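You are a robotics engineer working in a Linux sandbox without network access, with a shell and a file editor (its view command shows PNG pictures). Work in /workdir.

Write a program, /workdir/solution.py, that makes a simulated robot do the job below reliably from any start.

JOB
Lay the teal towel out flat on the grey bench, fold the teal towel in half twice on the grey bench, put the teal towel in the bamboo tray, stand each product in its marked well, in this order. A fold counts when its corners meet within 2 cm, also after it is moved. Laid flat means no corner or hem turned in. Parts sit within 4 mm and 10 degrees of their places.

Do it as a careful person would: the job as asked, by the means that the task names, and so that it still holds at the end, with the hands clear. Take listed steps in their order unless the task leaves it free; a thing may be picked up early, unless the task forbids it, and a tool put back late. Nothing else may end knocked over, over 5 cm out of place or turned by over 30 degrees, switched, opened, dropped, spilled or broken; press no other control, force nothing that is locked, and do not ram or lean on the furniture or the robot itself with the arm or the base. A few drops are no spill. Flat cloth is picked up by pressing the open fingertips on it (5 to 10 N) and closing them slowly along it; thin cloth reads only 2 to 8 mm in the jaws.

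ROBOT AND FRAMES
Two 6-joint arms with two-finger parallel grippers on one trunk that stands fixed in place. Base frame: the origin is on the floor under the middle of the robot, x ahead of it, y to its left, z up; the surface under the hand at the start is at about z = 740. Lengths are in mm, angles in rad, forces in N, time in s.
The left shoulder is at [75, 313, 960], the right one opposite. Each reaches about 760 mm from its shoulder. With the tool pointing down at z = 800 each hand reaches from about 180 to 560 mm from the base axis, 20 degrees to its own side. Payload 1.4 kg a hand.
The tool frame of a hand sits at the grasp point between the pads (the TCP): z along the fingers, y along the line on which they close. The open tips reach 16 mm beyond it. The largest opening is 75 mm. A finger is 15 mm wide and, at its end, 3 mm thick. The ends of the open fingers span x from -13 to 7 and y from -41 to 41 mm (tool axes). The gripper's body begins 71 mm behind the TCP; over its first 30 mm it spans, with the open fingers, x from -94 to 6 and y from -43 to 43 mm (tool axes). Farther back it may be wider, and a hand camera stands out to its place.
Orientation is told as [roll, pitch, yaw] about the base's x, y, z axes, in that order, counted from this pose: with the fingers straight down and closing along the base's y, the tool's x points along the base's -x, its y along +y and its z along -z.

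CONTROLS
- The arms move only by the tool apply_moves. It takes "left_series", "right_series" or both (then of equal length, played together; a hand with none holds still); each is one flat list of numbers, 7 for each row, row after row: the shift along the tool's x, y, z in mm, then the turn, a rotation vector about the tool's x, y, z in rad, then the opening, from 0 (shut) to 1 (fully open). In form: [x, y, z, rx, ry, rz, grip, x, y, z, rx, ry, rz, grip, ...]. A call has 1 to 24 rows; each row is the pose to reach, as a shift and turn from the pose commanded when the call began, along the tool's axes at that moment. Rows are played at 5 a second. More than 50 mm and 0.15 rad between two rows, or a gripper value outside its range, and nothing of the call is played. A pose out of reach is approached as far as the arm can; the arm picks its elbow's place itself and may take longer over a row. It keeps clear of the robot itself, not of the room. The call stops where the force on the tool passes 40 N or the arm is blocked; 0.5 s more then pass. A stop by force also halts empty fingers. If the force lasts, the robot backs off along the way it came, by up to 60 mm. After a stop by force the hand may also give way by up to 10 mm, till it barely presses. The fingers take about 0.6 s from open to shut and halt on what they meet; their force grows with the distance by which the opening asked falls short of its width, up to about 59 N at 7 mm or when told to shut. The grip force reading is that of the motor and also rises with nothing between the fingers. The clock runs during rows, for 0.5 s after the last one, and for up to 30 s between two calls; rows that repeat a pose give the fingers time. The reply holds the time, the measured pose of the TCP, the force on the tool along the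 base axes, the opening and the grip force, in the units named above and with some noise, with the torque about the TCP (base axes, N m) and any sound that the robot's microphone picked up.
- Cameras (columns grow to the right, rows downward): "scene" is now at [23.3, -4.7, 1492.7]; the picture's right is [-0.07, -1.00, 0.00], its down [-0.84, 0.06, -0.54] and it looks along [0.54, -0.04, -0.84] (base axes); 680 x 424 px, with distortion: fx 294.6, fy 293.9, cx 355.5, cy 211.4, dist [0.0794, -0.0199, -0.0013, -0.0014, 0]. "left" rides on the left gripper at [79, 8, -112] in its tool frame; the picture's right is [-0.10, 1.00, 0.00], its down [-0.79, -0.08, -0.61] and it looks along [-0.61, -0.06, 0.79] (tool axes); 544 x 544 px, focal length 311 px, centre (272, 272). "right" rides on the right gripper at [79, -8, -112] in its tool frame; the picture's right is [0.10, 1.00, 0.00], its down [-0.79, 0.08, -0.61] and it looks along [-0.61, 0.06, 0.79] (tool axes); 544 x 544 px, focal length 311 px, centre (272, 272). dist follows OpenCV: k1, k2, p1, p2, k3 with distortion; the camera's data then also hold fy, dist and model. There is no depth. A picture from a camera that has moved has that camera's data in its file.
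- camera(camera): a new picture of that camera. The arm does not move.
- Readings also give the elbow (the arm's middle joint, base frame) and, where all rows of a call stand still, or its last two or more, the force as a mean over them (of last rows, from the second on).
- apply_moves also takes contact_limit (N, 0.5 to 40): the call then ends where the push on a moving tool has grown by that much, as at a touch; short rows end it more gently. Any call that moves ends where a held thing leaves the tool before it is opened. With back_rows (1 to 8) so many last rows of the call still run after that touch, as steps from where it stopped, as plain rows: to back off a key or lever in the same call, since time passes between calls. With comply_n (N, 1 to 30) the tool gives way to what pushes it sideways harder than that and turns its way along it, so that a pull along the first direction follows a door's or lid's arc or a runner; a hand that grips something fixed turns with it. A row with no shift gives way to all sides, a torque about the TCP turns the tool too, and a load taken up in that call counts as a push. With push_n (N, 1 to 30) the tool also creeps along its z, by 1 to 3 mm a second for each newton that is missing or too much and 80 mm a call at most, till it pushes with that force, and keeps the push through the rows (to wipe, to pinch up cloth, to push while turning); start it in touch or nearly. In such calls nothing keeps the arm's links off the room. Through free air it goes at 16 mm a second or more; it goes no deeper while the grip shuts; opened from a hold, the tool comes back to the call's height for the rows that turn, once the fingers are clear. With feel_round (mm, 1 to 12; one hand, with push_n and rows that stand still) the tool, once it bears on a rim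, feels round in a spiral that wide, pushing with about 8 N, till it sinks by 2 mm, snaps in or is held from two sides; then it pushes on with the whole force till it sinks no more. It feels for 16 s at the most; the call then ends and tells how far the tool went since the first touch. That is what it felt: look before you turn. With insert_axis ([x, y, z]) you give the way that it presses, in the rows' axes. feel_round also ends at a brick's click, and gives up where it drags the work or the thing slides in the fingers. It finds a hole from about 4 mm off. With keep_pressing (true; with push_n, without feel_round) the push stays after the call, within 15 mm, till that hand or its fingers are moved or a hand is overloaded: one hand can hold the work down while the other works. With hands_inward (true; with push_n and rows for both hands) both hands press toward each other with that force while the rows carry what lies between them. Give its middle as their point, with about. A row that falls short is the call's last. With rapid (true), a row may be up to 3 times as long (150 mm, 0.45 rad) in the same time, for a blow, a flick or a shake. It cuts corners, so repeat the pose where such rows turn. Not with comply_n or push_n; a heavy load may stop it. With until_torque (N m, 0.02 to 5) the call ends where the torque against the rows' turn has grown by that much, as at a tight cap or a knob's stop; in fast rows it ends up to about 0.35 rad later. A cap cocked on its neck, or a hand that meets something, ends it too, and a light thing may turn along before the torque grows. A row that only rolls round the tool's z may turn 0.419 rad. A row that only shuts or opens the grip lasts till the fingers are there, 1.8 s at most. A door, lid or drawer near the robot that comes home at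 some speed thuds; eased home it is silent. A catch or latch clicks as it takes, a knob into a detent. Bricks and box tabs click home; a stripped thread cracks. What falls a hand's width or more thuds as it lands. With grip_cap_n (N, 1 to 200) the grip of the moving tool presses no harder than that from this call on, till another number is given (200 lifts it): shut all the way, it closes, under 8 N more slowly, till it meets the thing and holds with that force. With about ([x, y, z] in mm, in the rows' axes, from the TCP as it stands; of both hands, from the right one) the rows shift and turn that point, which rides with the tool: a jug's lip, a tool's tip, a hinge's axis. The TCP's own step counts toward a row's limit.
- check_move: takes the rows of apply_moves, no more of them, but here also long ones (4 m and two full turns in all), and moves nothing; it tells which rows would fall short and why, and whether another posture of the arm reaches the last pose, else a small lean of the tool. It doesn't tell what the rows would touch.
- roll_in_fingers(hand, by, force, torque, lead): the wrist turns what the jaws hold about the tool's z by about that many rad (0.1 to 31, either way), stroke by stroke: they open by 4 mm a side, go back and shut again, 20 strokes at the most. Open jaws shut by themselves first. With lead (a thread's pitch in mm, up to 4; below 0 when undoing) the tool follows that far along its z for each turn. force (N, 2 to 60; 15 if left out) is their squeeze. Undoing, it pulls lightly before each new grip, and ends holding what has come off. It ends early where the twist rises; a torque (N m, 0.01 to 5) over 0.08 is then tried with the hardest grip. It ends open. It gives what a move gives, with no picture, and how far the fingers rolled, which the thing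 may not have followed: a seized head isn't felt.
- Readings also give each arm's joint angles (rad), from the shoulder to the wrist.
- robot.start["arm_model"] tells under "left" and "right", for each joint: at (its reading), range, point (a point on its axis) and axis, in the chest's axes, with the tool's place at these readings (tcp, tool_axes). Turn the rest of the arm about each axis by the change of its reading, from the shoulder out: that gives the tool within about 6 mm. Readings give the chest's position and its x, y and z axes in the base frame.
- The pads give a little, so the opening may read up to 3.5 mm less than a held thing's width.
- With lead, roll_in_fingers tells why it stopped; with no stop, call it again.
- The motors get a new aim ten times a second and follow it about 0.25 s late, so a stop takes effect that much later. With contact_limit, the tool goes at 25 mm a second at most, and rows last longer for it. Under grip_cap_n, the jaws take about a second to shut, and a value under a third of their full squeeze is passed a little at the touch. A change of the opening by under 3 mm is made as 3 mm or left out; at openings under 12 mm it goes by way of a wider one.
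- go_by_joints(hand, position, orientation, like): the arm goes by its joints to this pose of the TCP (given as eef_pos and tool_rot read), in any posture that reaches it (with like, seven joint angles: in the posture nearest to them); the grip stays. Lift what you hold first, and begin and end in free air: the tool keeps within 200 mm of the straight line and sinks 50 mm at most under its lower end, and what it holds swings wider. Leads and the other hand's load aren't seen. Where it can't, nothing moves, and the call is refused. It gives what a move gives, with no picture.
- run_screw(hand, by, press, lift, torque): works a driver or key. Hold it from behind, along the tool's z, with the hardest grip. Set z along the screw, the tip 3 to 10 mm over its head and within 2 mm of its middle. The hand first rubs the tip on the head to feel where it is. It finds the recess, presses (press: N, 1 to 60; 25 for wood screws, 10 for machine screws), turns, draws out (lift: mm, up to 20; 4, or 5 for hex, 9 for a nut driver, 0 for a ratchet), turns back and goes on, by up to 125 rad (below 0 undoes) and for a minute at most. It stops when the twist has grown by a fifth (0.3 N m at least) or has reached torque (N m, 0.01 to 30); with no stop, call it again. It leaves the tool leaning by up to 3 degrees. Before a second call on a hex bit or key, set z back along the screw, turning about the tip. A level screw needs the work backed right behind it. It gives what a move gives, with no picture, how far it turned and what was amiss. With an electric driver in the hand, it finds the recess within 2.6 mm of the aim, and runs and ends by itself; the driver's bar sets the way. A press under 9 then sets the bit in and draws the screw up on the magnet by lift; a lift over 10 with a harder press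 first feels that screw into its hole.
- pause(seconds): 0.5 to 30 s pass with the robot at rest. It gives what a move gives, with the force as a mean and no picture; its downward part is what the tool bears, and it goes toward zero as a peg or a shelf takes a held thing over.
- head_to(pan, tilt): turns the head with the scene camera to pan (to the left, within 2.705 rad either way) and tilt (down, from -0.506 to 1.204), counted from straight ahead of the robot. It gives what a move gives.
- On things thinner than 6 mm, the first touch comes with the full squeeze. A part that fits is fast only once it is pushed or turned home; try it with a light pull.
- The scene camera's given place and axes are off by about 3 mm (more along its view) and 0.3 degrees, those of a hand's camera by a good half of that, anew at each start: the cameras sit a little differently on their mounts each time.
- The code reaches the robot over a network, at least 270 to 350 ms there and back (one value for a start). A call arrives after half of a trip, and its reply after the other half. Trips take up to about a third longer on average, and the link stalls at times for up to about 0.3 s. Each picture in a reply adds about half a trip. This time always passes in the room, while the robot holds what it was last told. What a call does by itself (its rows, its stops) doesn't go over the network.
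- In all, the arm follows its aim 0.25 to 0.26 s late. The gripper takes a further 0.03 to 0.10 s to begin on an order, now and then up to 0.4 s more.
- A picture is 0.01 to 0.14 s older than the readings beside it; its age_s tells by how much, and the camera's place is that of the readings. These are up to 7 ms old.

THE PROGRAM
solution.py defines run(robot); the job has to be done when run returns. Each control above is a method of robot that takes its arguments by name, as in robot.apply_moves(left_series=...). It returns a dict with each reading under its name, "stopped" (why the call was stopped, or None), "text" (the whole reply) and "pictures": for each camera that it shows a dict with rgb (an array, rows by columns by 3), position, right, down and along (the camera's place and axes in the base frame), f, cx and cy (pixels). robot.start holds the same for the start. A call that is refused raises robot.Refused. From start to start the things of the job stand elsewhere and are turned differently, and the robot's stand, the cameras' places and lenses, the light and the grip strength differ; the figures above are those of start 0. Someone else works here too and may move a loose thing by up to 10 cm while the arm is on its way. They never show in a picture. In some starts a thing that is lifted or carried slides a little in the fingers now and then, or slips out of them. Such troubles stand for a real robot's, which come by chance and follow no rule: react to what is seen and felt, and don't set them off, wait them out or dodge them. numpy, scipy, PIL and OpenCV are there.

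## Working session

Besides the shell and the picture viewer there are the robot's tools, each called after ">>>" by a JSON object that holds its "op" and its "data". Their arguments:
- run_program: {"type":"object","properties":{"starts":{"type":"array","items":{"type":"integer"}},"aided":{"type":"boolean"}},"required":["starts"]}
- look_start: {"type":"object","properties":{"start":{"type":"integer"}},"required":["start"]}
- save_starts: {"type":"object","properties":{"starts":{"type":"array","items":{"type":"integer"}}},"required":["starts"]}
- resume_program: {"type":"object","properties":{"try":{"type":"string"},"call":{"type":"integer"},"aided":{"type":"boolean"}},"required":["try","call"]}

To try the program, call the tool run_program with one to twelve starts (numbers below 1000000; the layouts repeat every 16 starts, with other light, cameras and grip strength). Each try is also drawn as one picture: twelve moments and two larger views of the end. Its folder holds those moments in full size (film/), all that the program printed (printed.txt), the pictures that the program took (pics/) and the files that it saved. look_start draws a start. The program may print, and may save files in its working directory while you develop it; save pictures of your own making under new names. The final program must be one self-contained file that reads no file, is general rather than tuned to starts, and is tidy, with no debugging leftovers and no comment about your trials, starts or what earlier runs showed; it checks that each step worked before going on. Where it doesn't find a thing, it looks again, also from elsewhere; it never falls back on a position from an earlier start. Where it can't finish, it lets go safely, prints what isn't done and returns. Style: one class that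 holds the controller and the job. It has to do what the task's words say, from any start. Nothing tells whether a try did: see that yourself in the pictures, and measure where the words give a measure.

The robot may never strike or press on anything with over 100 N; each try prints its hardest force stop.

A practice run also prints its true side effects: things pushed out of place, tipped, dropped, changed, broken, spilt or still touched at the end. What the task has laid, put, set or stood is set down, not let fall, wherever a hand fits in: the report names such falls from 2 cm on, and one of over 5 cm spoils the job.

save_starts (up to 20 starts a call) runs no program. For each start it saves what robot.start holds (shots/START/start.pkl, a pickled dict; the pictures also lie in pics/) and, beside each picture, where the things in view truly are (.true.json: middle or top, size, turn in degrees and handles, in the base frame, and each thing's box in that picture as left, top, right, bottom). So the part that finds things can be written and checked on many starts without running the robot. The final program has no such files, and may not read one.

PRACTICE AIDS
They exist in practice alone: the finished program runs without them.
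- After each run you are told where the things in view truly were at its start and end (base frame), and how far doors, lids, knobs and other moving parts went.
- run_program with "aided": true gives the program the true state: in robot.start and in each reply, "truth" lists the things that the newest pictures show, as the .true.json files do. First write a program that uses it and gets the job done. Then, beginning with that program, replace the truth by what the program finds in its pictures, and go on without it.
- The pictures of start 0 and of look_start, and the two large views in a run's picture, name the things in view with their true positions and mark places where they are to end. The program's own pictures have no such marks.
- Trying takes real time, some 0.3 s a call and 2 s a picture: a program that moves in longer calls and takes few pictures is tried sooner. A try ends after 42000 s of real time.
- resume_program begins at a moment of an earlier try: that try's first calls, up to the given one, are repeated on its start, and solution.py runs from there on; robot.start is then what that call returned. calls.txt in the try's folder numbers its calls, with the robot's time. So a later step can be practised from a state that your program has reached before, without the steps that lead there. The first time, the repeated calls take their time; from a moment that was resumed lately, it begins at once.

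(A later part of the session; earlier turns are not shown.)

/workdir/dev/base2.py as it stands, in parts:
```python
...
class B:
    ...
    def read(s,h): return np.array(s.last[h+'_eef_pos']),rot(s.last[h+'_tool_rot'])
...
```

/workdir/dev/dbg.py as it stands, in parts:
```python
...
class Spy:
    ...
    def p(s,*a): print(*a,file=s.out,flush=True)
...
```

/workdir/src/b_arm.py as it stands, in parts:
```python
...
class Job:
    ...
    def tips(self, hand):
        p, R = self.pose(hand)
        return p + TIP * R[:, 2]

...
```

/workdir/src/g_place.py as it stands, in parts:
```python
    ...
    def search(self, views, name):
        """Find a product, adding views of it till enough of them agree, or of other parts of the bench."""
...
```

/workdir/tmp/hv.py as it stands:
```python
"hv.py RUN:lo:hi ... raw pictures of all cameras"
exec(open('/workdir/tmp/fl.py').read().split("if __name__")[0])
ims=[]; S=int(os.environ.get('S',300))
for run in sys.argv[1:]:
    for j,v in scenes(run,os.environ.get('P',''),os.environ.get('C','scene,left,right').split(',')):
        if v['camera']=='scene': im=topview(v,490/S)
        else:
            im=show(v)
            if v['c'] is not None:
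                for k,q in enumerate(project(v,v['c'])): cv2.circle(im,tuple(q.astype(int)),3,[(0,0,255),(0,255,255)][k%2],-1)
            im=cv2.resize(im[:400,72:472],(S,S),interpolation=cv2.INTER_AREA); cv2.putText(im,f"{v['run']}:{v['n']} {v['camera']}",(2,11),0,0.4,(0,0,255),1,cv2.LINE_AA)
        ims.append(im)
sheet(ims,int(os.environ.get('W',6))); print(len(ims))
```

View /workdir/tmp/a.png

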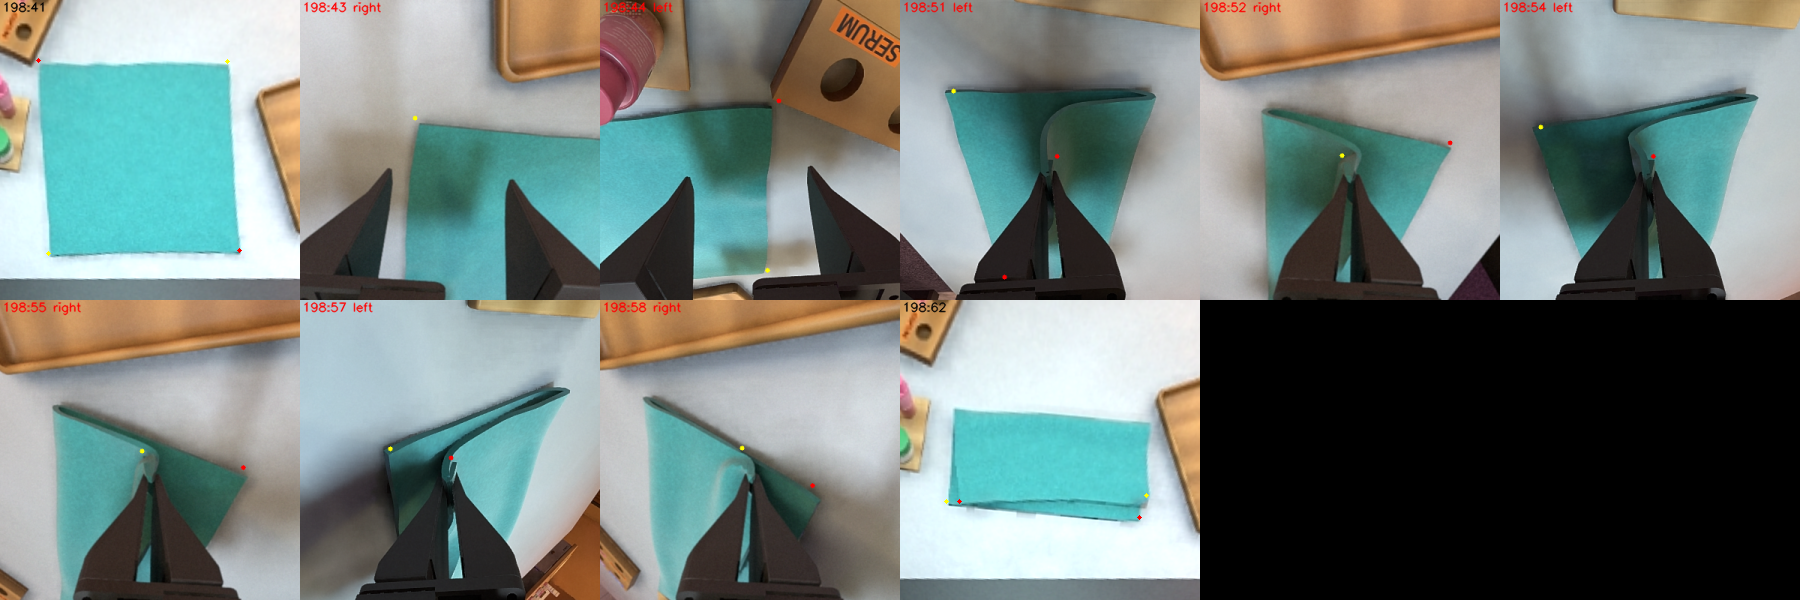

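```bash
cd /workdir; grep -n "cam " runs/085_start200/out.txt | awk -F'[: ]' '$2>120 && $2<165' | cut -c1-150; grep -E "cam |>>" runs/085_start203/out.txt | sed -n '28,40p' | cut -c1-150;  grep -E "^TW|>>" runs/085_start203/out.txt runs/085_start200/out.txt runs/085_start206/out.txt| grep -v "TW [24].*0\.2[0-9]* \[\[" | cut -c1-230 | grep -E "203|force"; S=260 W=7 python3 tmp/hv.py 085_199:77:83 085_200:122:153 085_203:91:104
```

```text
218:122 cam scene look/overlook/fold_twice [[285, -211, 743], [288, -224, 756], [297, 90, 754], [304, 104, 745]] 760.0 0.52
222:124 cam right look/corner_gap/fold_twice [[285, -211, 743], [288, -224, 756], [297, 90, 754], [304, 104, 745]] 760.0 0.52
225:126 cam right look/corner_gap/fold_twice [[285, -211, 743], [288, -224, 756], [297, 90, 754], [304, 104, 745]] 760.0 0.52
233:133 cam scene look/overlook/fold_twice [[216, -26, 743], [203, -29, 756], [507, -38, 754], [521, -45, 745]] 759.0 0.51
238:135 cam right look/take_edge/fold [[216, -26, 743], [203, -29, 756], [507, -38, 754], [521, -45, 745]] 759.0 0.51
239:136 cam left look/take_edge/fold [[216, -26, 743], [203, -29, 756], [507, -38, 754], [521, -45, 745]] 759.0 0.51
252:143 cam left look/fold/fold_twice [[285, -32, 743], [272, -36, 755], [364, -29, 838], [439, -173, 786]] 844.0 0.31
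253:144 cam right look/fold/fold_twice [[285, -32, 743], [272, -36, 755], [364, -29, 838], [439, -173, 786]] 844.0 0.31
258:146 cam left look/fold/fold_twice [[285, -32, 743], [272, -36, 755], [314, -35, 810], [410, -172, 782]] 818.0 0.27
259:147 cam right look/fold/fold_twice [[285, -32, 743], [272, -36, 755], [314, -35, 810], [410, -172, 782]] 818.0 0.27
264:149 cam left look/fold/fold_twice [[286, -31, 743], [273, -33, 753], [292, -35, 778], [393, -177, 779]] 787.0 0.27
265:150 cam right look/fold/fold_twice [[286, -31, 743], [273, -33, 753], [292, -35, 778], [393, -177, 779]] 787.0 0.27
274:154 cam scene look/overlook/fold_twice [[286, -29, 743], [274, -31, 749], [278, -33, 755], [400, -175, 779]] 783.0 0.28
277:155 cam scene look/overlook/tidy [[286, -29, 743], [274, -31, 749], [278, -33, 755], [400, -175, 779]] 783.0 0.28
281:157 cam right look/corner_gap/tidy [[286, -29, 743], [274, -31, 749], [278, -33, 755], [400, -175, 779]] 783.0 0.28
292:164 cam scene look/overlook/tidy [[272, -34, 743], [260, -38, 749], [262, -36, 754], [402, -175, 771]] 782.0 0.27
84 cam right look/fold/fold_twice [[284, -219, 744], [340, -236, 781], [359, 76, 777], [301, 92, 743]] 796.0 0.51
86 cam left look/fold/fold_twice [[284, -219, 744], [329, -235, 767], [339, 75, 750], [306, 96, 744]] 780.0 0.51
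87 cam right look/fold/fold_twice [[284, -219, 744], [329, -235, 767], [339, 75, 750], [306, 96, 744]] 780.0 0.51
91 cam scene look/overlook/fold_twice [[283, -219, 743], [290, -229, 773], [300, 79, 755], [306, 96, 744]] 780.0 0.51
93 cam right look/corner_gap/fold_twice [[283, -219, 743], [290, -229, 773], [300, 79, 755], [306, 96, 744]] 780.0 0.51
95 cam right look/corner_gap/fold_twice [[283, -219, 743], [290, -229, 773], [300, 79, 755], [306, 96, 744]] 780.0 0.51
102 cam scene look/overlook/fold_twice [[206, -73, 743], [191, -83, 756], [497, -52, 754], [514, -58, 744]] 770.0 0.49
103 cam scene look/overlook/tidy [[206, -73, 743], [191, -83, 756], [497, -52, 754], [514, -58, 744]] 770.0 0.49
104 cam scene look/overlook/survey [[206, -73, 743], [191, -83, 756], [497, -52, 754], [514, -58, 744]] 770.0 0.49
105 cam scene look/overlook/lay_flat [[206, -73, 743], [191, -83, 756], [497, -52, 754], [514, -58, 744]] 770.0 0.49
107 cam right look/take_corner/spread [[206, -73, 743], [191, -83, 756], [497, -52, 754], [514, -58, 744]] 770.0 0.49
114 cam scene look/spread/lay_flat [[450, -35, 743], [442, -78, 742], [208, -145, 745], [383, -186, 760]] 799.0 0.42
116 cam left look/take_corner/spread [[450, -35, 743], [442, -78, 742], [208, -145, 745], [383, -186, 760]] 799.0 0.42
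runs/085_start203/out.txt:     >> ["right hand out of reach, approached as far as the arm can: row 13 (row 13: the arm would meet the robot's body; short by 1.0 mm and 0.157 rad)"]
runs/085_start203/out.txt:     >> ['stopped in row 2 (right hand): the held thing left the tool; the commanded pose is now the measured one']
runs/085_start203/out.txt:     >> ['stopped in row 10 (right hand): the force on the tool passed its limit at 44 N (the readings are from after the stop); the commanded pose is now the measured one']
runs/085_start203/out.txt:TW 2 [[286.0, -215.0, 748.0], [443.0, -220.0, 748.0], [461.0, 82.0, 748.0], [307.0, 96.0, 748.0]] [158. 303. 155. 312.] 0.508 [[283.0, -219.0, 743.0], [290.0, -229.0, 773.0], [300.0, 79.0, 755.0], [306.0,
runs/085_start203/out.txt:TW 2 [[239.0, -223.0, 748.0], [504.0, -206.0, 748.0], [511.0, -57.0, 748.0], [197.0, -81.0, 748.0]] [265. 149. 315. 148.] 0.467 [[206.0, -73.0, 743.0], [191.0, -83.0, 756.0], [497.0, -52.0, 754.0], [514.0
runs/085_start203/out.txt:TW 4 [[238.0, -222.0, 752.0], [501.0, -204.0, 752.0], [508.0, -57.0, 752.0], [195.0, -81.0, 752.0]] [264. 147. 314. 148.] 0.462 [[206.0, -73.0, 743.0], [191.0, -83.0, 756.0], [497.0, -52.0, 754.0], [514.0
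runs/085_start203/out.txt:     >> ["right hand out of reach, approached as far as the arm can: row 2 (row 2: the arm would meet the robot's body; short by 25.0 mm and 0.0 rad)"]
runs/085_start203/out.txt:     >> ['stopped in row 10 (left hand): the held thing left the tool; the commanded pose is now the measured one']
runs/085_start203/out.txt:     >> ['stopped in row 3 (left hand): the held thing left the tool; the commanded pose is now the measured one']
runs/085_start200/out.txt:     >> ['stopped in row 5 (right hand): the force on the tool passed its limit at 46 N (the readings are from after the stop); the commanded pose is now the measured one']
runs/085_start200/out.txt:     >> ['stopped in row 12 (right hand): the force on the tool passed its limit at 45 N (the readings are from after the stop); the commanded pose is now the measured one']
runs/085_start200/out.txt:TW 2 [[203.0, -184.0, 748.0], [516.0, -198.0, 748.0], [518.0, -50.0, 748.0], [207.0, -35.0, 748.0]] [314. 149. 311. 149.] 0.496 [[216.0, -26.0, 743.0], [203.0, -29.0, 756.0], [507.0, -38.0, 754.0], [521.0
runs/085_start200/out.txt:TW 2 [[203.0, -188.0, 748.0], [519.0, -188.0, 748.0], [510.0, -39.0, 748.0], [206.0, -36.0, 748.0]] [316. 149. 304. 152.] 0.49 [[500.0, -28.0, 753.0], [515.0, -34.0, 743.0], [214.0, -31.0, 743.0], [203.0,
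runs/085_start206/out.txt:     >> ['stopped in row 12 (right hand): the force on the tool passed its limit at 47 N (the readings are from after the stop); the commanded pose is now the measured one']
runs/085_start206/out.txt:TW 2 [[206.0, -181.0, 748.0], [515.0, -195.0, 748.0], [520.0, -44.0, 748.0], [209.0, -32.0, 748.0]] [308. 151. 312. 149.] 0.493 [[213.0, -26.0, 745.0], [203.0, -31.0, 757.0], [506.0, -36.0, 752.0], [520.0
21
```

View /workdir/tmp/a.png

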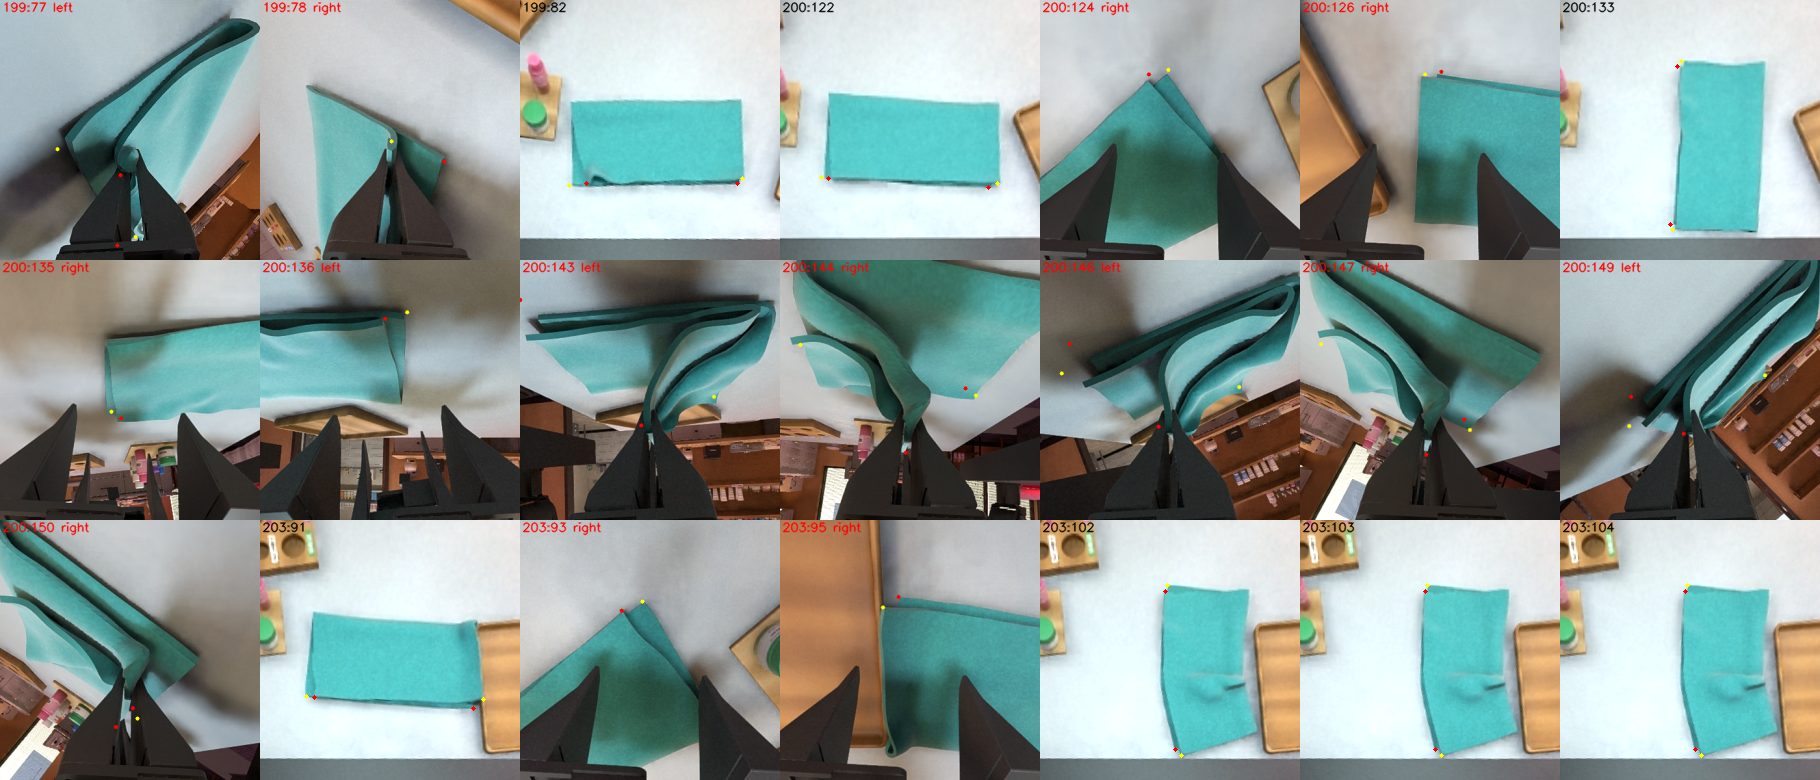

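```bash
cd /workdir; cat > tmp/f2g.py <<'EOF'
import glob,re,numpy as np,collections
for d in sorted(glob.glob('runs/0[678]*')):
    try: L=open(d+'/out.txt').read().split('\n')
    except: continue
    if int(d[5:8])<70: continue
    g={}; o=[]
    for l in L:
        m=re.search(r'(rise/take_edge|drape/fold) (.) tips.*gap ([\d.]+)',l)
        if m: g.setdefault(m[2],[]).append(float(m[3]))
        if l.startswith('TW 4') and g:
            c=np.array(eval(l[l.rindex('[['):])); e=np.linalg.norm(c[:,None,:2]-c[:,:2],axis=-1).max()
            if 'l' in g and len(g['l'])>3: o.append(f"{g['l'][-4]:.0f},{g['l'][-1]:.0f}/{g['r'][-4]:.0f},{g['r'][-1]:.0f}:{e:.0f}")
            g={}
        if l.startswith(('PEEK f1','FLAT')): g={}
    if o: print(d[5:8],d[-3:],*o,end=' | ')
EOF
python3 tmp/f2g.py; echo; grep -h -B1 "force on the tool" runs/085_*/out.txt | cut -c1-150; S=2.8 W=10 python3 tmp/fl.py lay_flat 085_198:163:262 085_201:35:90 085_203:104:290 085_206:170:240 085_208:15:200 085_209:250:340
```

```text
070 144 6,5/6,6:21 | 070 145 6,4/4,4:25 | 070 146 5,4/4,4:27 | 070 147 4,4/6,6:40 | 070 148 7,7/5,5:14 | 070 150 6,5/5,4:13 | 070 151 4,4/8,8:22 | 070 152 4,4/7,6:16 | 070 153 6,6/4,4:18 | 070 155 4,4/5,4:25 | 071 160 7,7/7,7:11 | 071 163 7,6/8,8:19 | 071 164 4,4/6,6:16 | 071 166 5,4/6,6:17 | 071 171 7,6/6,5:12 | 071 172 7,6/6,6:14 | 071 173 4,4/5,5:46 | 076 174 4,4/6,6:33 5,5/8,8:19 | 076 175 6,6/8,6:17 | 076 176 6,5/5,5:20 | 076 177 7,7/6,6:15 | 076 178 6,6/5,4:27 | 076 179 4,4/5,5:26 | 076 180 4,4/5,5:25 | 076 181 4,2/6,6:39 | 076 182 6,4/4,4:14 | 076 183 6,6/6,6:21 | 076 184 4,4/7,7:18 4,3/5,5:22 | 082 186 6,6/4,4:25 | 082 188 4,3/8,8:33 2,2/1,1:354 | 082 190 4,4/4,4:48 | 082 192 4,4/8,6:31 | 082 193 7,4/7,7:25 | 082 194 5,5/5,5:27 | 082 195 7,7/7,7:16 | 082 196 6,6/5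,5:26 | 082 197 6,4/5,4:36 | 085 200 3,3/6,6:191 4,3/7,6:42 | 085 201 4,4/4,4:25 | 085 206 4,4/6,6:21 4,4/7,7:29 | 085 207 4,4/4,4:21 5,5/5,5:35 | 085 209 4,4/4,4:21 4,4/8,7:20 | 
47 122.0 pinch/take_edge/redrape r tips [ 244.9 -189.3  744.6] err [-18.6  -1.4  14.8] [-0.7  1.4 -1.1] F [-1.2, 0.0, 4.4] gap 28.3
     >> ['stopped in row 5 (right hand): the force on the tool passed its limit at 46 N (the readings are from after the stop); the commanded pose is 
--
59 151.4 pinch/take_edge/redrape r tips [ 266.2 -185.8  742.7] err [-11.4   1.8  12.9] [-0.2  1.4 -0.3] F [1.4, 0.2, 1.6] gap 11.5
     >> ['stopped in row 12 (right hand): the force on the tool passed its limit at 45 N (the readings are from after the stop); the commanded pose is
--
54 117.1 pinch/take_edge/redrape r tips [ 250.4 -195.   743.5] err [-18.9   1.7  13.6] [ 0.1  2.6 -0.4] F [-0.6, 0.9, 4.8] gap 17.1
     >> ['stopped in row 10 (right hand): the force on the tool passed its limit at 44 N (the readings are from after the stop); the commanded pose is
--
60 163.4 pinch/take_edge/redrape r tips [ 246.1 -181.6  743.4] err [-16.9   2.2  13.6] [ 0.2  2.4 -0.3] F [2.7, 4.4, 0.2] gap 12.0
     >> ['stopped in row 12 (right hand): the force on the tool passed its limit at 47 N (the readings are from after the stop); the commanded pose is
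64
```

View /workdir/tmp/a.png

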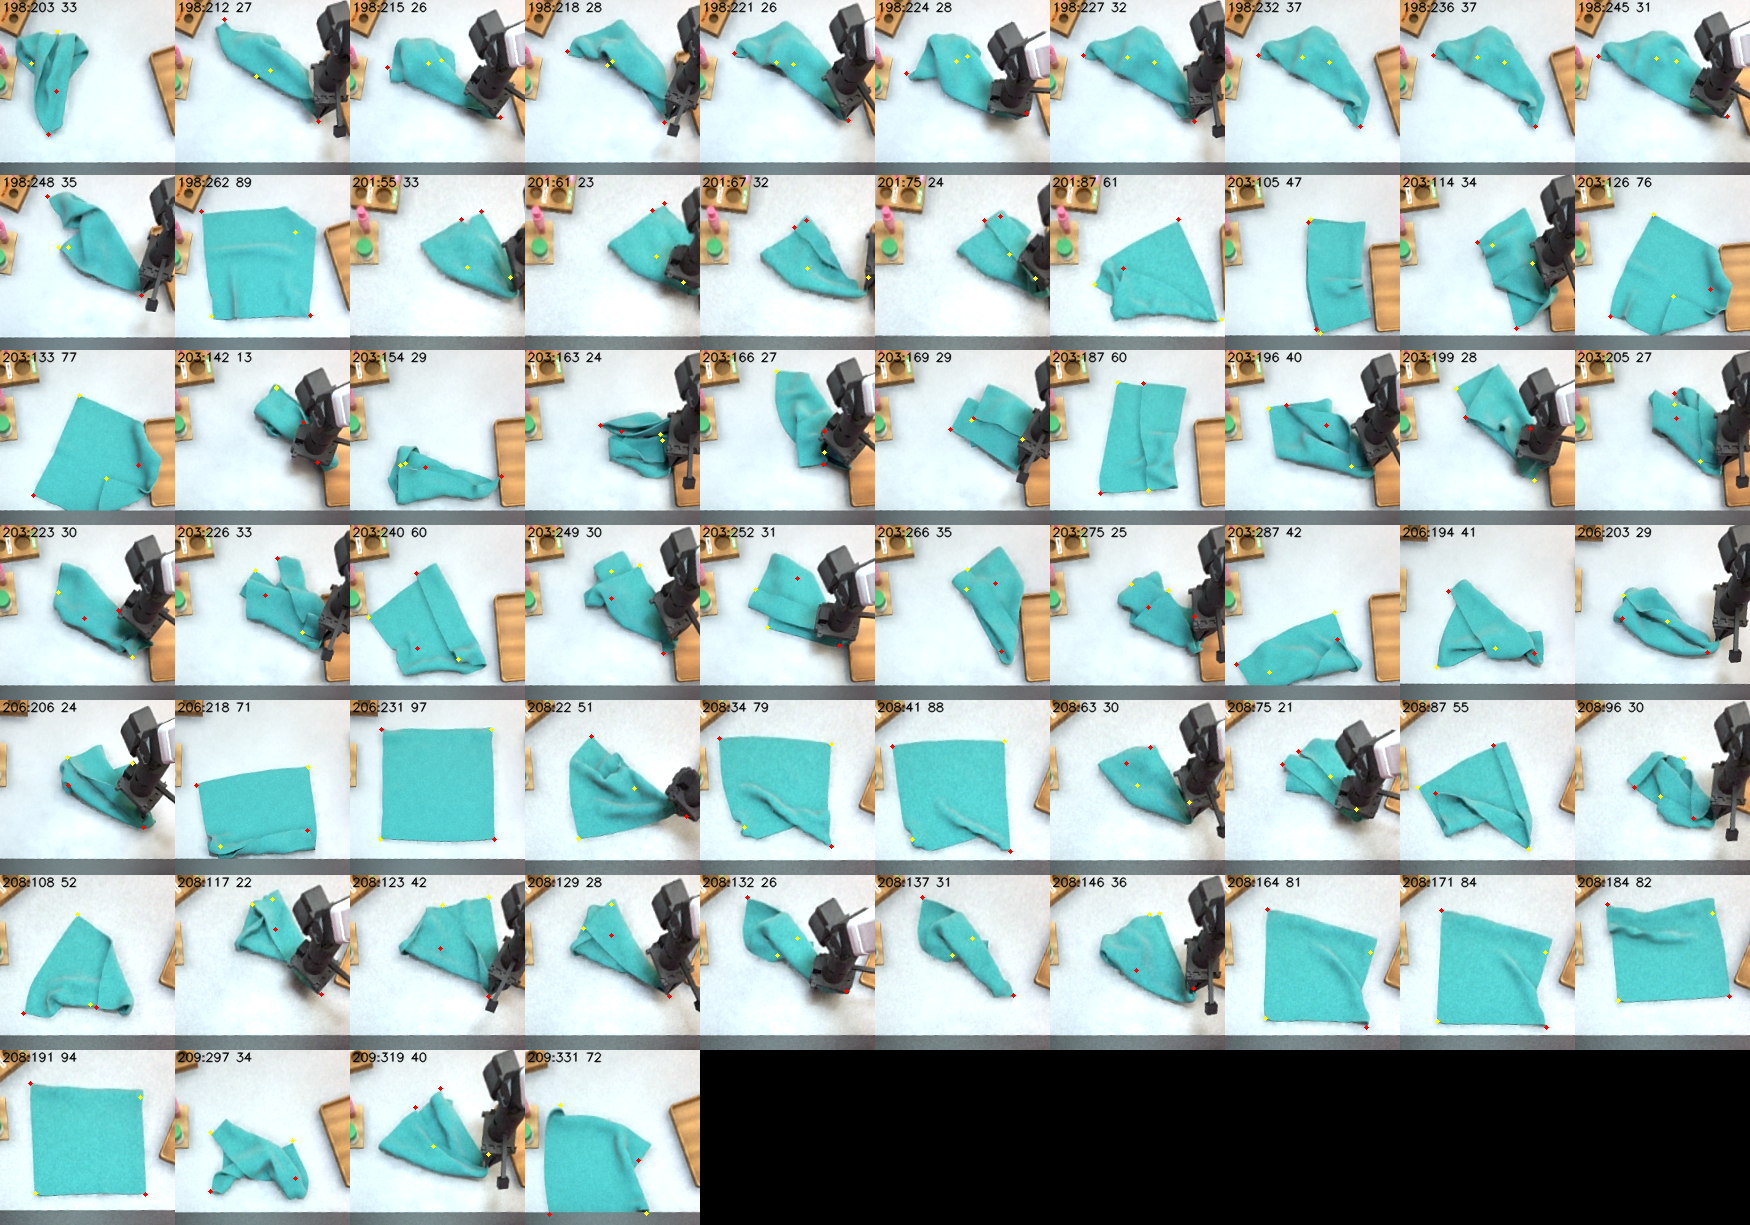

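```bash
cd /workdir; cat > tmp/f2g.py <<'EOF'
import glob,re,sys,numpy as np
R=[]
for d in sorted(glob.glob('runs/0[789]*')):
    try: L=open(d+'/out.txt').read().split('\n')
    except: continue
    if int(d[5:8])<int(sys.argv[1]): continue
    g={}; o=None; w={}
    for l in L:
        m=re.search(r'(rise/take_edge|drape/fold) (.) tips.*gap ([\d.]+)',l)
        if m: g.setdefault(m[2],[]).append(float(m[3]))
        m=re.search(r'cam left look/fold/fold_twice (\[\[.*\]\])',l)
        if m: pre=np.array(eval(m[1]))
        m=re.search(r'^W left .*None \[(.*?)\]',l)
        if m: tip=np.array(m[1].split(),float)
        if l.startswith('TW 2'):
            c=np.array(eval(l[l.rindex('[['):])); r=np.argsort(c[:,0]); o=sorted(r[:2],key=lambda i:c[i,2])+sorted(r[2:],key=lambda i:-c[i,2]); s=c[o]; g={}
        if l.startswith('TW 4') and g and o:
            c=np.array(eval(l[l.rindex('[['):]))[o]; e=np.linalg.norm(c[:,None,:2]-c[:,:2],axis=-1).max(); p=pre[o]
            if 'l' in g and len(g['l'])>3 and e<300: R.append([int(d[5:8]),int(d[-3:]),len(g['l'])-4,g['l'][-4],g['l'][-1],s[0,0]-s[1,0],s[2,0]-s[3,0],s[2,1]-s[3,1],tip[0],*(p[0,0]-p[2:,0]+tip[0]),*(c[0,0]-c[1:,0]),*(c[1:,1]-c[0,1]),e])
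            g={}
R=np.array(R); print('run st n gap0 gap1 | BA CD CDy | tip Cpre Dpre | B C D | By Cy Dy | e')
for r in R[np.argsort(R[:,3])]: print('%d %d %d %.1f %.1f | %3d %3d %3d | %d %3d %3d | %3d %3d %3d | %3d %3d %3d | %d'%tuple(r))
EOF
python3 tmp/f2g.py 70
```

```text
run st n gap0 gap1 | BA CD CDy | tip Cpre Dpre | B C D | By Cy Dy | eTraceback (most recent call last):
  File "/workdir/tmp/f2g.py", line 22, in <module>
    for r in R[np.argsort(R[:,3])]: print('%d %d %d %.1f %.1f | %3d %3d %3d | %d %3d %3d | %3d %3d %3d | %3d %3d %3d | %d'%tuple(r))
                          ~^^^^^
IndexError: too many indices for array: array is 1-dimensional, but 2 were indexed
```

```bash
cd /workdir; wc -l src/*; cat src/a_head.py
```

```text
   330 src/a_head.py
   168 src/b_arm.py
   288 src/c_see.py
   102 src/d_towel.py
   142 src/d_wares.py
   456 src/e_cloth.py
    65 src/f_wares.py
   225 src/g_place.py
   124 src/h_job.py
  1900 total
"""Lay the towel flat, fold it twice, put it in the tray and stand the products in the caddy.

Lengths are in mm and angles in degrees, unless a name or comment says otherwise. A pose is a pair
(position, rotation matrix) in the base frame. The job thinks in true poses: the arms' joint offsets
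are measured with the cameras first, and every command and reading is corrected for them.
"""
from contextlib import suppress
from functools import cache
from itertools import permutations, product

import cv2
import numpy as np
from scipy.ndimage import gaussian_filter1d, minimum_filter1d
from scipy.spatial.transform import Rotation

HANDS = ("left", "right")
SIDE = {"left": 1, "right": -1}
UP = np.array([0.0, 0.0, 1.0])
TOOL_DOWN = np.diag([-1.0, 1.0, -1.0])
TIP = 16.0          # the fingertips reach this far beyond the TCP
OPEN = 75.0
BENCH = 740.0
CLOTH = 745.0       # the top of one layer of towel
SAFE = 912.0        # from this height a hand and what it holds pass over the tallest product
DECK = (155, 865)   # the robot's own deck ends at this x and this z
NEAREST = 243.0     # the least x at which the fingers can pinch
TOWEL = 315.0
TRAY_FLOOR = 745.0
CADDY_TOP = 760.0
WELL_FLOOR = 747.0
WOOD = np.array([0.80, 0.56, 0.31])  # colours are relative to the bench's grey

# Balls (x, y, z, radius) in the tool frame that cover the camera, the wrist and the gripper's body.
BALLS = np.array([[92, 0, -115, 20], [-44, 0, -166, 42], [-44, 0, -110, 42],
                  [-5, 28, -80, 18], [-5, -28, -80, 18], [-85, 28, -80, 18], [-85, -28, -80, 18]])

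# By the number of layers: where a corner is pinched (along and across), the opening, the fingers' roll, how much
# that grows as they close, their least tilt, and the least gap that shows all the layers to be in the jaws.
PINCHES = {1: (19, 16, 42, 5, 0, 0, 0), 2: (13, 21, 54, 10, 20, 35, 3.2), 4: (6, 76, 48, 18, 20, 0, 5.3)}
# By the number of layers and the hand: how far short of the near corner the hand lets go, how far inwards, and how
# far the arm is to yield as it presses the flap down. The first fold is laid a little askew, as the outer layer
# loses that much on its longer way round the second.
FOLDS = {1: {"right": (34, -13, -5), "left": (36, 11, -5)}, 2: {"right": (24, 2, 4), "left": (23, -17, 8)}}
NEAT = 19.5         # corners that look no farther apart than this meet within 2 cm
ATTEMPTS = 14
PATIENCE = 3300     # s; after this time a towel that is folded less neatly goes into the tray as it is

SPINS = range(-180, 180, 20)  # the grasps that are considered for a product
TILTS = (0, 10, 20, 30, 35, 40, 45, 50, 55, 60)
ANY_TILTS = range(-130, 131, 10)
TIGHT = -10         # the least clearance of a grasp that is tried
NUDGES = ((0, 0), (-1.2, 0), (1.5, 0), (0, 0), (-3, 0), (3, 0), (0, 1.5), (0, -1.5))  # ahead and aside, try by try
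GRIP = 30           # N
# The hand camera's views of things near the left arm and far from it: distance, yaw, tilt and roll.
NEAR_VIEWS = [(260, 70, 20, 0), (260, 0, 20, 0), (260, -70, 20, 0)]
FAR_VIEWS = [(280, -60, 20, 30), (340, 0, 35, 0), (280, 60, 20, -30)]

# Each product's radius and height, the radius of its cap and the cap's colour.
SHAPES = {
    "cleanser": (16, 88, 11.2, (1.15, 1.10, 1.05)),
    "toner": (14, 80, 9.8, (1.15, 0.60, 0.80)),
    "serum": (12, 66, 8.4, (1.00, 0.48, 0.16)),
    "mask": (21, 42, 20.7, (0.42, 0.90, 0.58)),
    "cream": (18, 40, 17.7, (0.60, 0.38, 0.80)),
    "eye gel": (9.5, 56, 6.6, (0.33, 0.53, 0.85)),
}

# Each product's well in the caddy's frame (x, y, radius) and the colour of the well's label.
WELLS = {
    "cleanser": (-64, 38.3, 17.2, (1.12, 1.06, 1.00)),
    "toner": (0, 38.3, 15.2, (0.95, 0.42, 0.52)),
    "serum": (64, 38.3, 13.2, (0.95, 0.40, 0.12)),
    "mask": (-64, -23.9, 22.2, (0.35, 0.75, 0.45)),
    "cream": (0, -23.9, 19.2, (0.60, 0.37, 0.72)),
    "eye gel": (64, -23.9, 10.7, (0.30, 0.45, 0.75)),
}


# ------------------------------------------------------------------ geometry

def heading(angle):
    return np.array([np.cos(np.radians(angle)), np.sin(np.radians(angle)), 0.0])


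def bearing(v):
    return np.degrees(np.arctan2(v[1], v[0]))


def unit(v):
    return v / np.maximum(np.linalg.norm(v, axis=-1, keepdims=True), 1e-9)


def at_height(p, z):
    return np.array([p[0], p[1], z], float)


def turn(vector):
    return Rotation.from_rotvec(vector).as_matrix()


def rotvec(R):
    return Rotation.from_matrix(R).as_rotvec()


def halfway(R, S):
    return turn(rotvec(S @ R.T) / 2) @ R


def swing(a, b):
    """The least rotation that takes the direction a to b."""
    return turn(unit(np.cross(a, b)) * np.arccos(np.clip(unit(a) @ unit(b), -1, 1)))


def wrapped(angle):
    return (angle + 180) % 360 - 180


def squared(angle):
    """The angle from the nearest of the base's axes."""
    return (angle + 45) % 90 - 45


def overall(clearances):
    """The least clearance along the last axis; where several are tight, their shortfalls add up."""
    return np.maximum(clearances.min(-1), 4) - (4 - clearances).clip(0).sum(-1)


def facing(yaw=0.0, tilt=0.0, roll=0.0):
    """A tool orientation. With a positive tilt the fingers point towards yaw, away from the camera."""
    return Rotation.from_euler("ZYX", [yaw, -tilt, roll], degrees=True).as_matrix() @ TOOL_DOWN


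def leaning(R, towards, angle):
    """R with the fingers swung by angle towards a bearing."""
    return turn(np.radians(angle) * heading(towards - 90)) @ R


def by_tips(p, R):
    """The pose that puts the middle of the fingertips at p."""
    return np.asarray(p, float) - TIP * R[:, 2], R


def in_base(tool, held):
    """A product's pose in the base frame, from the tool's pose and its own in the tool's frame."""
    p, R = tool
    return np.r_[p + R @ held[:3], R @ held[3:]]


def in_tool(tool, pose):
    p, R = tool
    return np.r_[(pose[:3] - p) @ R, pose[3:] @ R]


def arm_base(hand):
    return np.array([60.0, 300.0 * SIDE[hand], 960.0])


def arm_joints(hand, p, R):
    """A point on each joint's axis, the axes, the share of each of the arm's ten errors (six offsets and
    four gains) in each joint's angle, and the angle that is left to the nearest joint limit."""
    base = arm_base(hand)
    wrist = p - 166.5 * R[:, 2] - 44.3 * R[:, 0]
    out = heading(bearing(wrist - base))
    across = np.cross(UP, out)
    pitch = np.arctan2(R[:, 2] @ out, R[2, 2]) % (2 * np.pi)
    link = out * np.sin(pitch) + UP * np.cos(pitch)
    shoulder, knuckle = base + 20 * out, wrist - 73.8 * link
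    span = knuckle - shoulder
    bend = np.arccos(np.clip((span @ span - 264 ** 2 - 252.2 ** 2) / (2 * 264 * 252.2), -1, 1))
    lift = np.arctan2(span @ out, span[2]) - np.arctan2(252.2 * np.sin(bend), 264 + 252.2 * np.cos(bend))
    elbow = shoulder + 264 * (out * np.sin(lift) + UP * np.cos(lift))
    normal = np.cross(across, link)
    roll = np.arctan2(R[:, 0] @ np.cross(R[:, 2], normal), R[:, 0] @ normal)
    spare = min(1.536 - abs(pitch - lift - bend - 0.24), 2.06 - abs(roll), 2.8 - bend,
                (510 - np.linalg.norm(span)) / 150)
    gains = np.eye(6, 4) * [np.arctan2(out[1], out[0]), lift - 0.6, bend - 1.5, pitch - lift - bend - 0.8]
    return (np.array([base, shoulder, elbow, knuckle, wrist, wrist]),
            np.array([UP, across, across, across, -normal, R[:, 2]]), np.c_[np.eye(6), gains], np.degrees(spare))


def wrist_balls(hand, p, R):
    """Balls (x, y, z, radius) that cover the hand, the wrist and its motors."""
    pivots, axes, _, _ = arm_joints(hand, p, R)
    return np.r_[np.c_[BALLS[:, :3] @ R.T + p, BALLS[:, 3]],
                 [[*(pivots[4] + 72 * axes[4]), 40], [*pivots[3], 45], [*(0.7 * pivots[3] + 0.3 * pivots[2]), 40]]]


def hand_balls(opening):
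    """Balls (x, y, z, radius) in the tool frame that cover the hand closely; the fingers' ends come first."""
    fingers = [(x, side * (opening / 2 + y), z, 2) for z, thick, back in
               ((15, 2, -7), (0, 6, -22), (-16, 11, -40), (-32, 17, -59), (-50, 25, -80), (-70, 25, -80))
               for side in (-1, 1) for x in (5, back / 2, back) for y in (1, thick)]
    body = [(x, y, z, 12) for x in (-6, -44, -82) for y in (-31, -10, 10, 31) for z in (-83, -105)]
    return np.r_[fingers, body, [(x, 0, -108, 12) for x in (15, 35, 55)], BALLS[:3]]


def project(view, points):
    """Pixels of points; points behind the camera land far outside the picture."""
    x, y, z = np.moveaxis((np.asarray(points, float) - view["eye"]) @ view["axes"], -1, 0)
    x, y = (np.where(z > 10, v / np.maximum(z, 10), 9).clip(-2, 2) for v in (x, y))
    k1, k2, p1, p2 = view["dist"][:4]
    r = x * x + y * y
    s = 1 + k1 * r + k2 * r * np.minimum(r, 2.5)
    return np.stack([x * s + 2 * p1 * x * y + p2 * (r + 2 * x * x),
                     y * s + 2 * p2 * x * y + p1 * (r + 2 * y * y)], -1) * view["focal"] + view["centre"]


def locate(view, pixels, z):
    """The points at height z that show at these pixels."""
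    aim = (np.asarray(pixels, float) - view["centre"]) / view["focal"]
    ray = aim.copy()
    for _ in range(8):
        points = view["eye"] + 100 * np.concatenate([ray, np.ones_like(ray[..., :1])], -1) @ view["axes"].T
        ray += aim - (project(view, points) - view["centre"]) / view["focal"]
    rays = points - view["eye"]
    return view["eye"] + rays * ((z - view["eye"][2]) / np.minimum(rays[..., 2], -1e-6))[..., None]


def sample(image, pixels, outside=0):
    """Image values at an array of pixels with two leading dimensions."""
    return cv2.remap(image, pixels.astype("f4"), None, cv2.INTER_LINEAR, borderValue=(outside,) * 3)


def relative(pose, points):
    """Points of the base frame in a thing's own frame."""
    return placed((0, 0, -pose[2]), points - at_height(pose, 0))


def ground(x0, x1, y0, y1, z, step):
    """A level grid of points: its columns run along x and its rows along y."""
    x, y = np.meshgrid(np.arange(x0, x1, step), np.arange(y0, y1, step))
    return np.dstack([x, y, np.full(x.shape, z)]).astype(float)


def placed(pose, points):
    """Points of a thing's own frame in the base frame; its pose is (x, y, yaw)."""
    return np.asarray(points, float) @ turn(np.radians(pose[2]) * UP).T + at_height(pose, 0)


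# ------------------------------------------------------------------ edge models
# An edge model is a list of (candidates, normal, contrast, coarse). Of the candidate points the one that lies
# outermost in a picture makes the edge; contrast weighs the colour step that is met going along the normal.

def box_edges(half, profile, contrast, spacing, margin, coarse=True, centre=(0, 0), sides=(0, 90, 180, 270)):
    edges = []
    for angle in sides:
        normal, along = heading(angle), heading(angle + 90)
        reach, length = abs(normal[:2] @ half), abs(along[:2] @ half) - margin
        for t in np.linspace(-length, length, max(3, int(2 * length / spacing))):
            points = [at_height(centre, z) + (reach + out) * normal + t * along for out, z in profile]
            edges.append(((points * 3)[:3], normal, contrast, coarse))
    return edges


def caddy_edges():
    edges = box_edges((100, 65), [(0, BENCH), (0, CADDY_TOP)], (-0.6, 0, 1), 8, 6)
    for x, y, radius, colour in WELLS.values():
        for normal in map(heading, range(0, 360, 12)):
            edges.append(([(x, y, CADDY_TOP) + radius * normal] * 3, normal, (1, 0.7, 0.3), False))
        edges += box_edges((25.2, 5.8), [(0, CADDY_TOP)], unit(WOOD - colour), 6, 3, False, (x, label_row(y)))
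    return edges


def label_row(well_y):
    return 13.8 if well_y > 0 else -54.9


def product_model(name):
    """A product as seen from the side, with x across, y towards the camera and z along its axis from its middle:
    points on its edges, the edges' directions, the end face that each needs in view, and points in its cap."""
    radius, height, cap, _ = SHAPES[name]
    top = height / 2
    edges = [((side * (radius if z < top - 21 else cap), 0, z), UP, 0)
             for side in (-1, 1) for z in np.r_[np.linspace(5 - top, top - 24, 5), top - 13, top - 5]]
    for angle in range(15, 360, 30):
        edges.append((cap * heading(angle) + top * UP, heading(angle + 90), angle > 180))
    for angle in range(30, 360, 60):
        edges.append(((radius - 0.7) * heading(angle) - top * UP, heading(angle + 90), -(angle > 180)))
    inside = [(x * cap, y * cap, top + z) for x, y, z in ((0, 0.3, -2), (-0.6, 0, -4), (0.6, 0, -4), (0, 1, -8))]
    return *(np.array(column, float) for column in zip(*edges)), np.array(inside)


def product_outline(name, pose, eye):
    """Points on a product's exact outline as seen from the eye, the outline's normals there, and each point's
    part: 0 for the sides, 1 for the foot and 2 for the cap's end."""
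    radius, height, cap, _ = SHAPES[name]
    axis = unit(pose[3:])
    across = unit(np.cross(eye - pose[:3], axis))
    towards = np.cross(axis, across)
    z = np.r_[3:height - 24:2, height - 11:height - 1:2][:, None]
    r = np.where(z < height - 24, radius, cap)
    sine = (r / ((eye - pose[:3]) @ towards)).clip(0, 1)
    normals = [sine * towards + side * np.sqrt(1 - sine ** 2) * across for side in (-1, 1)]
    points = [pose[:3] + (z - height / 2) * axis + r * normal for normal in normals]
    angles = np.radians(np.arange(4, 360, 8))[:, None]
    out = np.cos(angles) * across + np.sin(angles) * towards
    for end, r, rounding in ((-axis, radius, 2.0), (axis, cap, 0.8)):
        rim = pose[:3] + (height / 2 - rounding) * end + (r - rounding) * out
        outermost = ((eye - rim) * out).sum(1) * ((eye - rim) @ end) < 0
        normal = unit(np.cross(np.cross(axis, out), eye - rim))
        normal *= np.sign((normal * (out + end)).sum(1, keepdims=True))
        points.append((rim + rounding * normal)[outermost])
        normals.append(normal[outermost])
    return np.concatenate(points), np.concatenate(normals), np.repeat([0, 0, 1, 2], list(map(len, points)))


def underside(name, poses):
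    """The height of a product's lowest point."""
    x, y, z = unit(poses[..., 3:]).T
    return poses[..., 2] - SHAPES[name][1] / 2 * abs(z) - SHAPES[name][0] * np.hypot(x, y)


def righted(pose):
    """A product's pose, made upright if it nearly is."""
    return np.r_[pose[:3], UP] if pose[5] > 0.99 else pose


def chroma(rgb):
    log = np.log(np.asarray(rgb, "f4") + 0.06)
    return log - log.mean(-1, keepdims=True)


EDGES = {name: [np.array(column) for column in zip(*edges)] for name, edges in {
    "bench": box_edges((425, 596), [(0, BENCH)], (-0.3, -0.3, -0.3), 12, 15),
    "tray": box_edges((120, 120), [(0, BENCH), (0, BENCH + 20), (-2, BENCH + 22)], (-0.6, 0, 1), 8, 16),
    "caddy": caddy_edges(),
}.items()}
FURNITURE = list(EDGES)
SMOOTHING = {hand: leaning(leaning(facing(-60 * side), -90 * side, 10), 0, -8) for hand, side in SIDE.items()}
```

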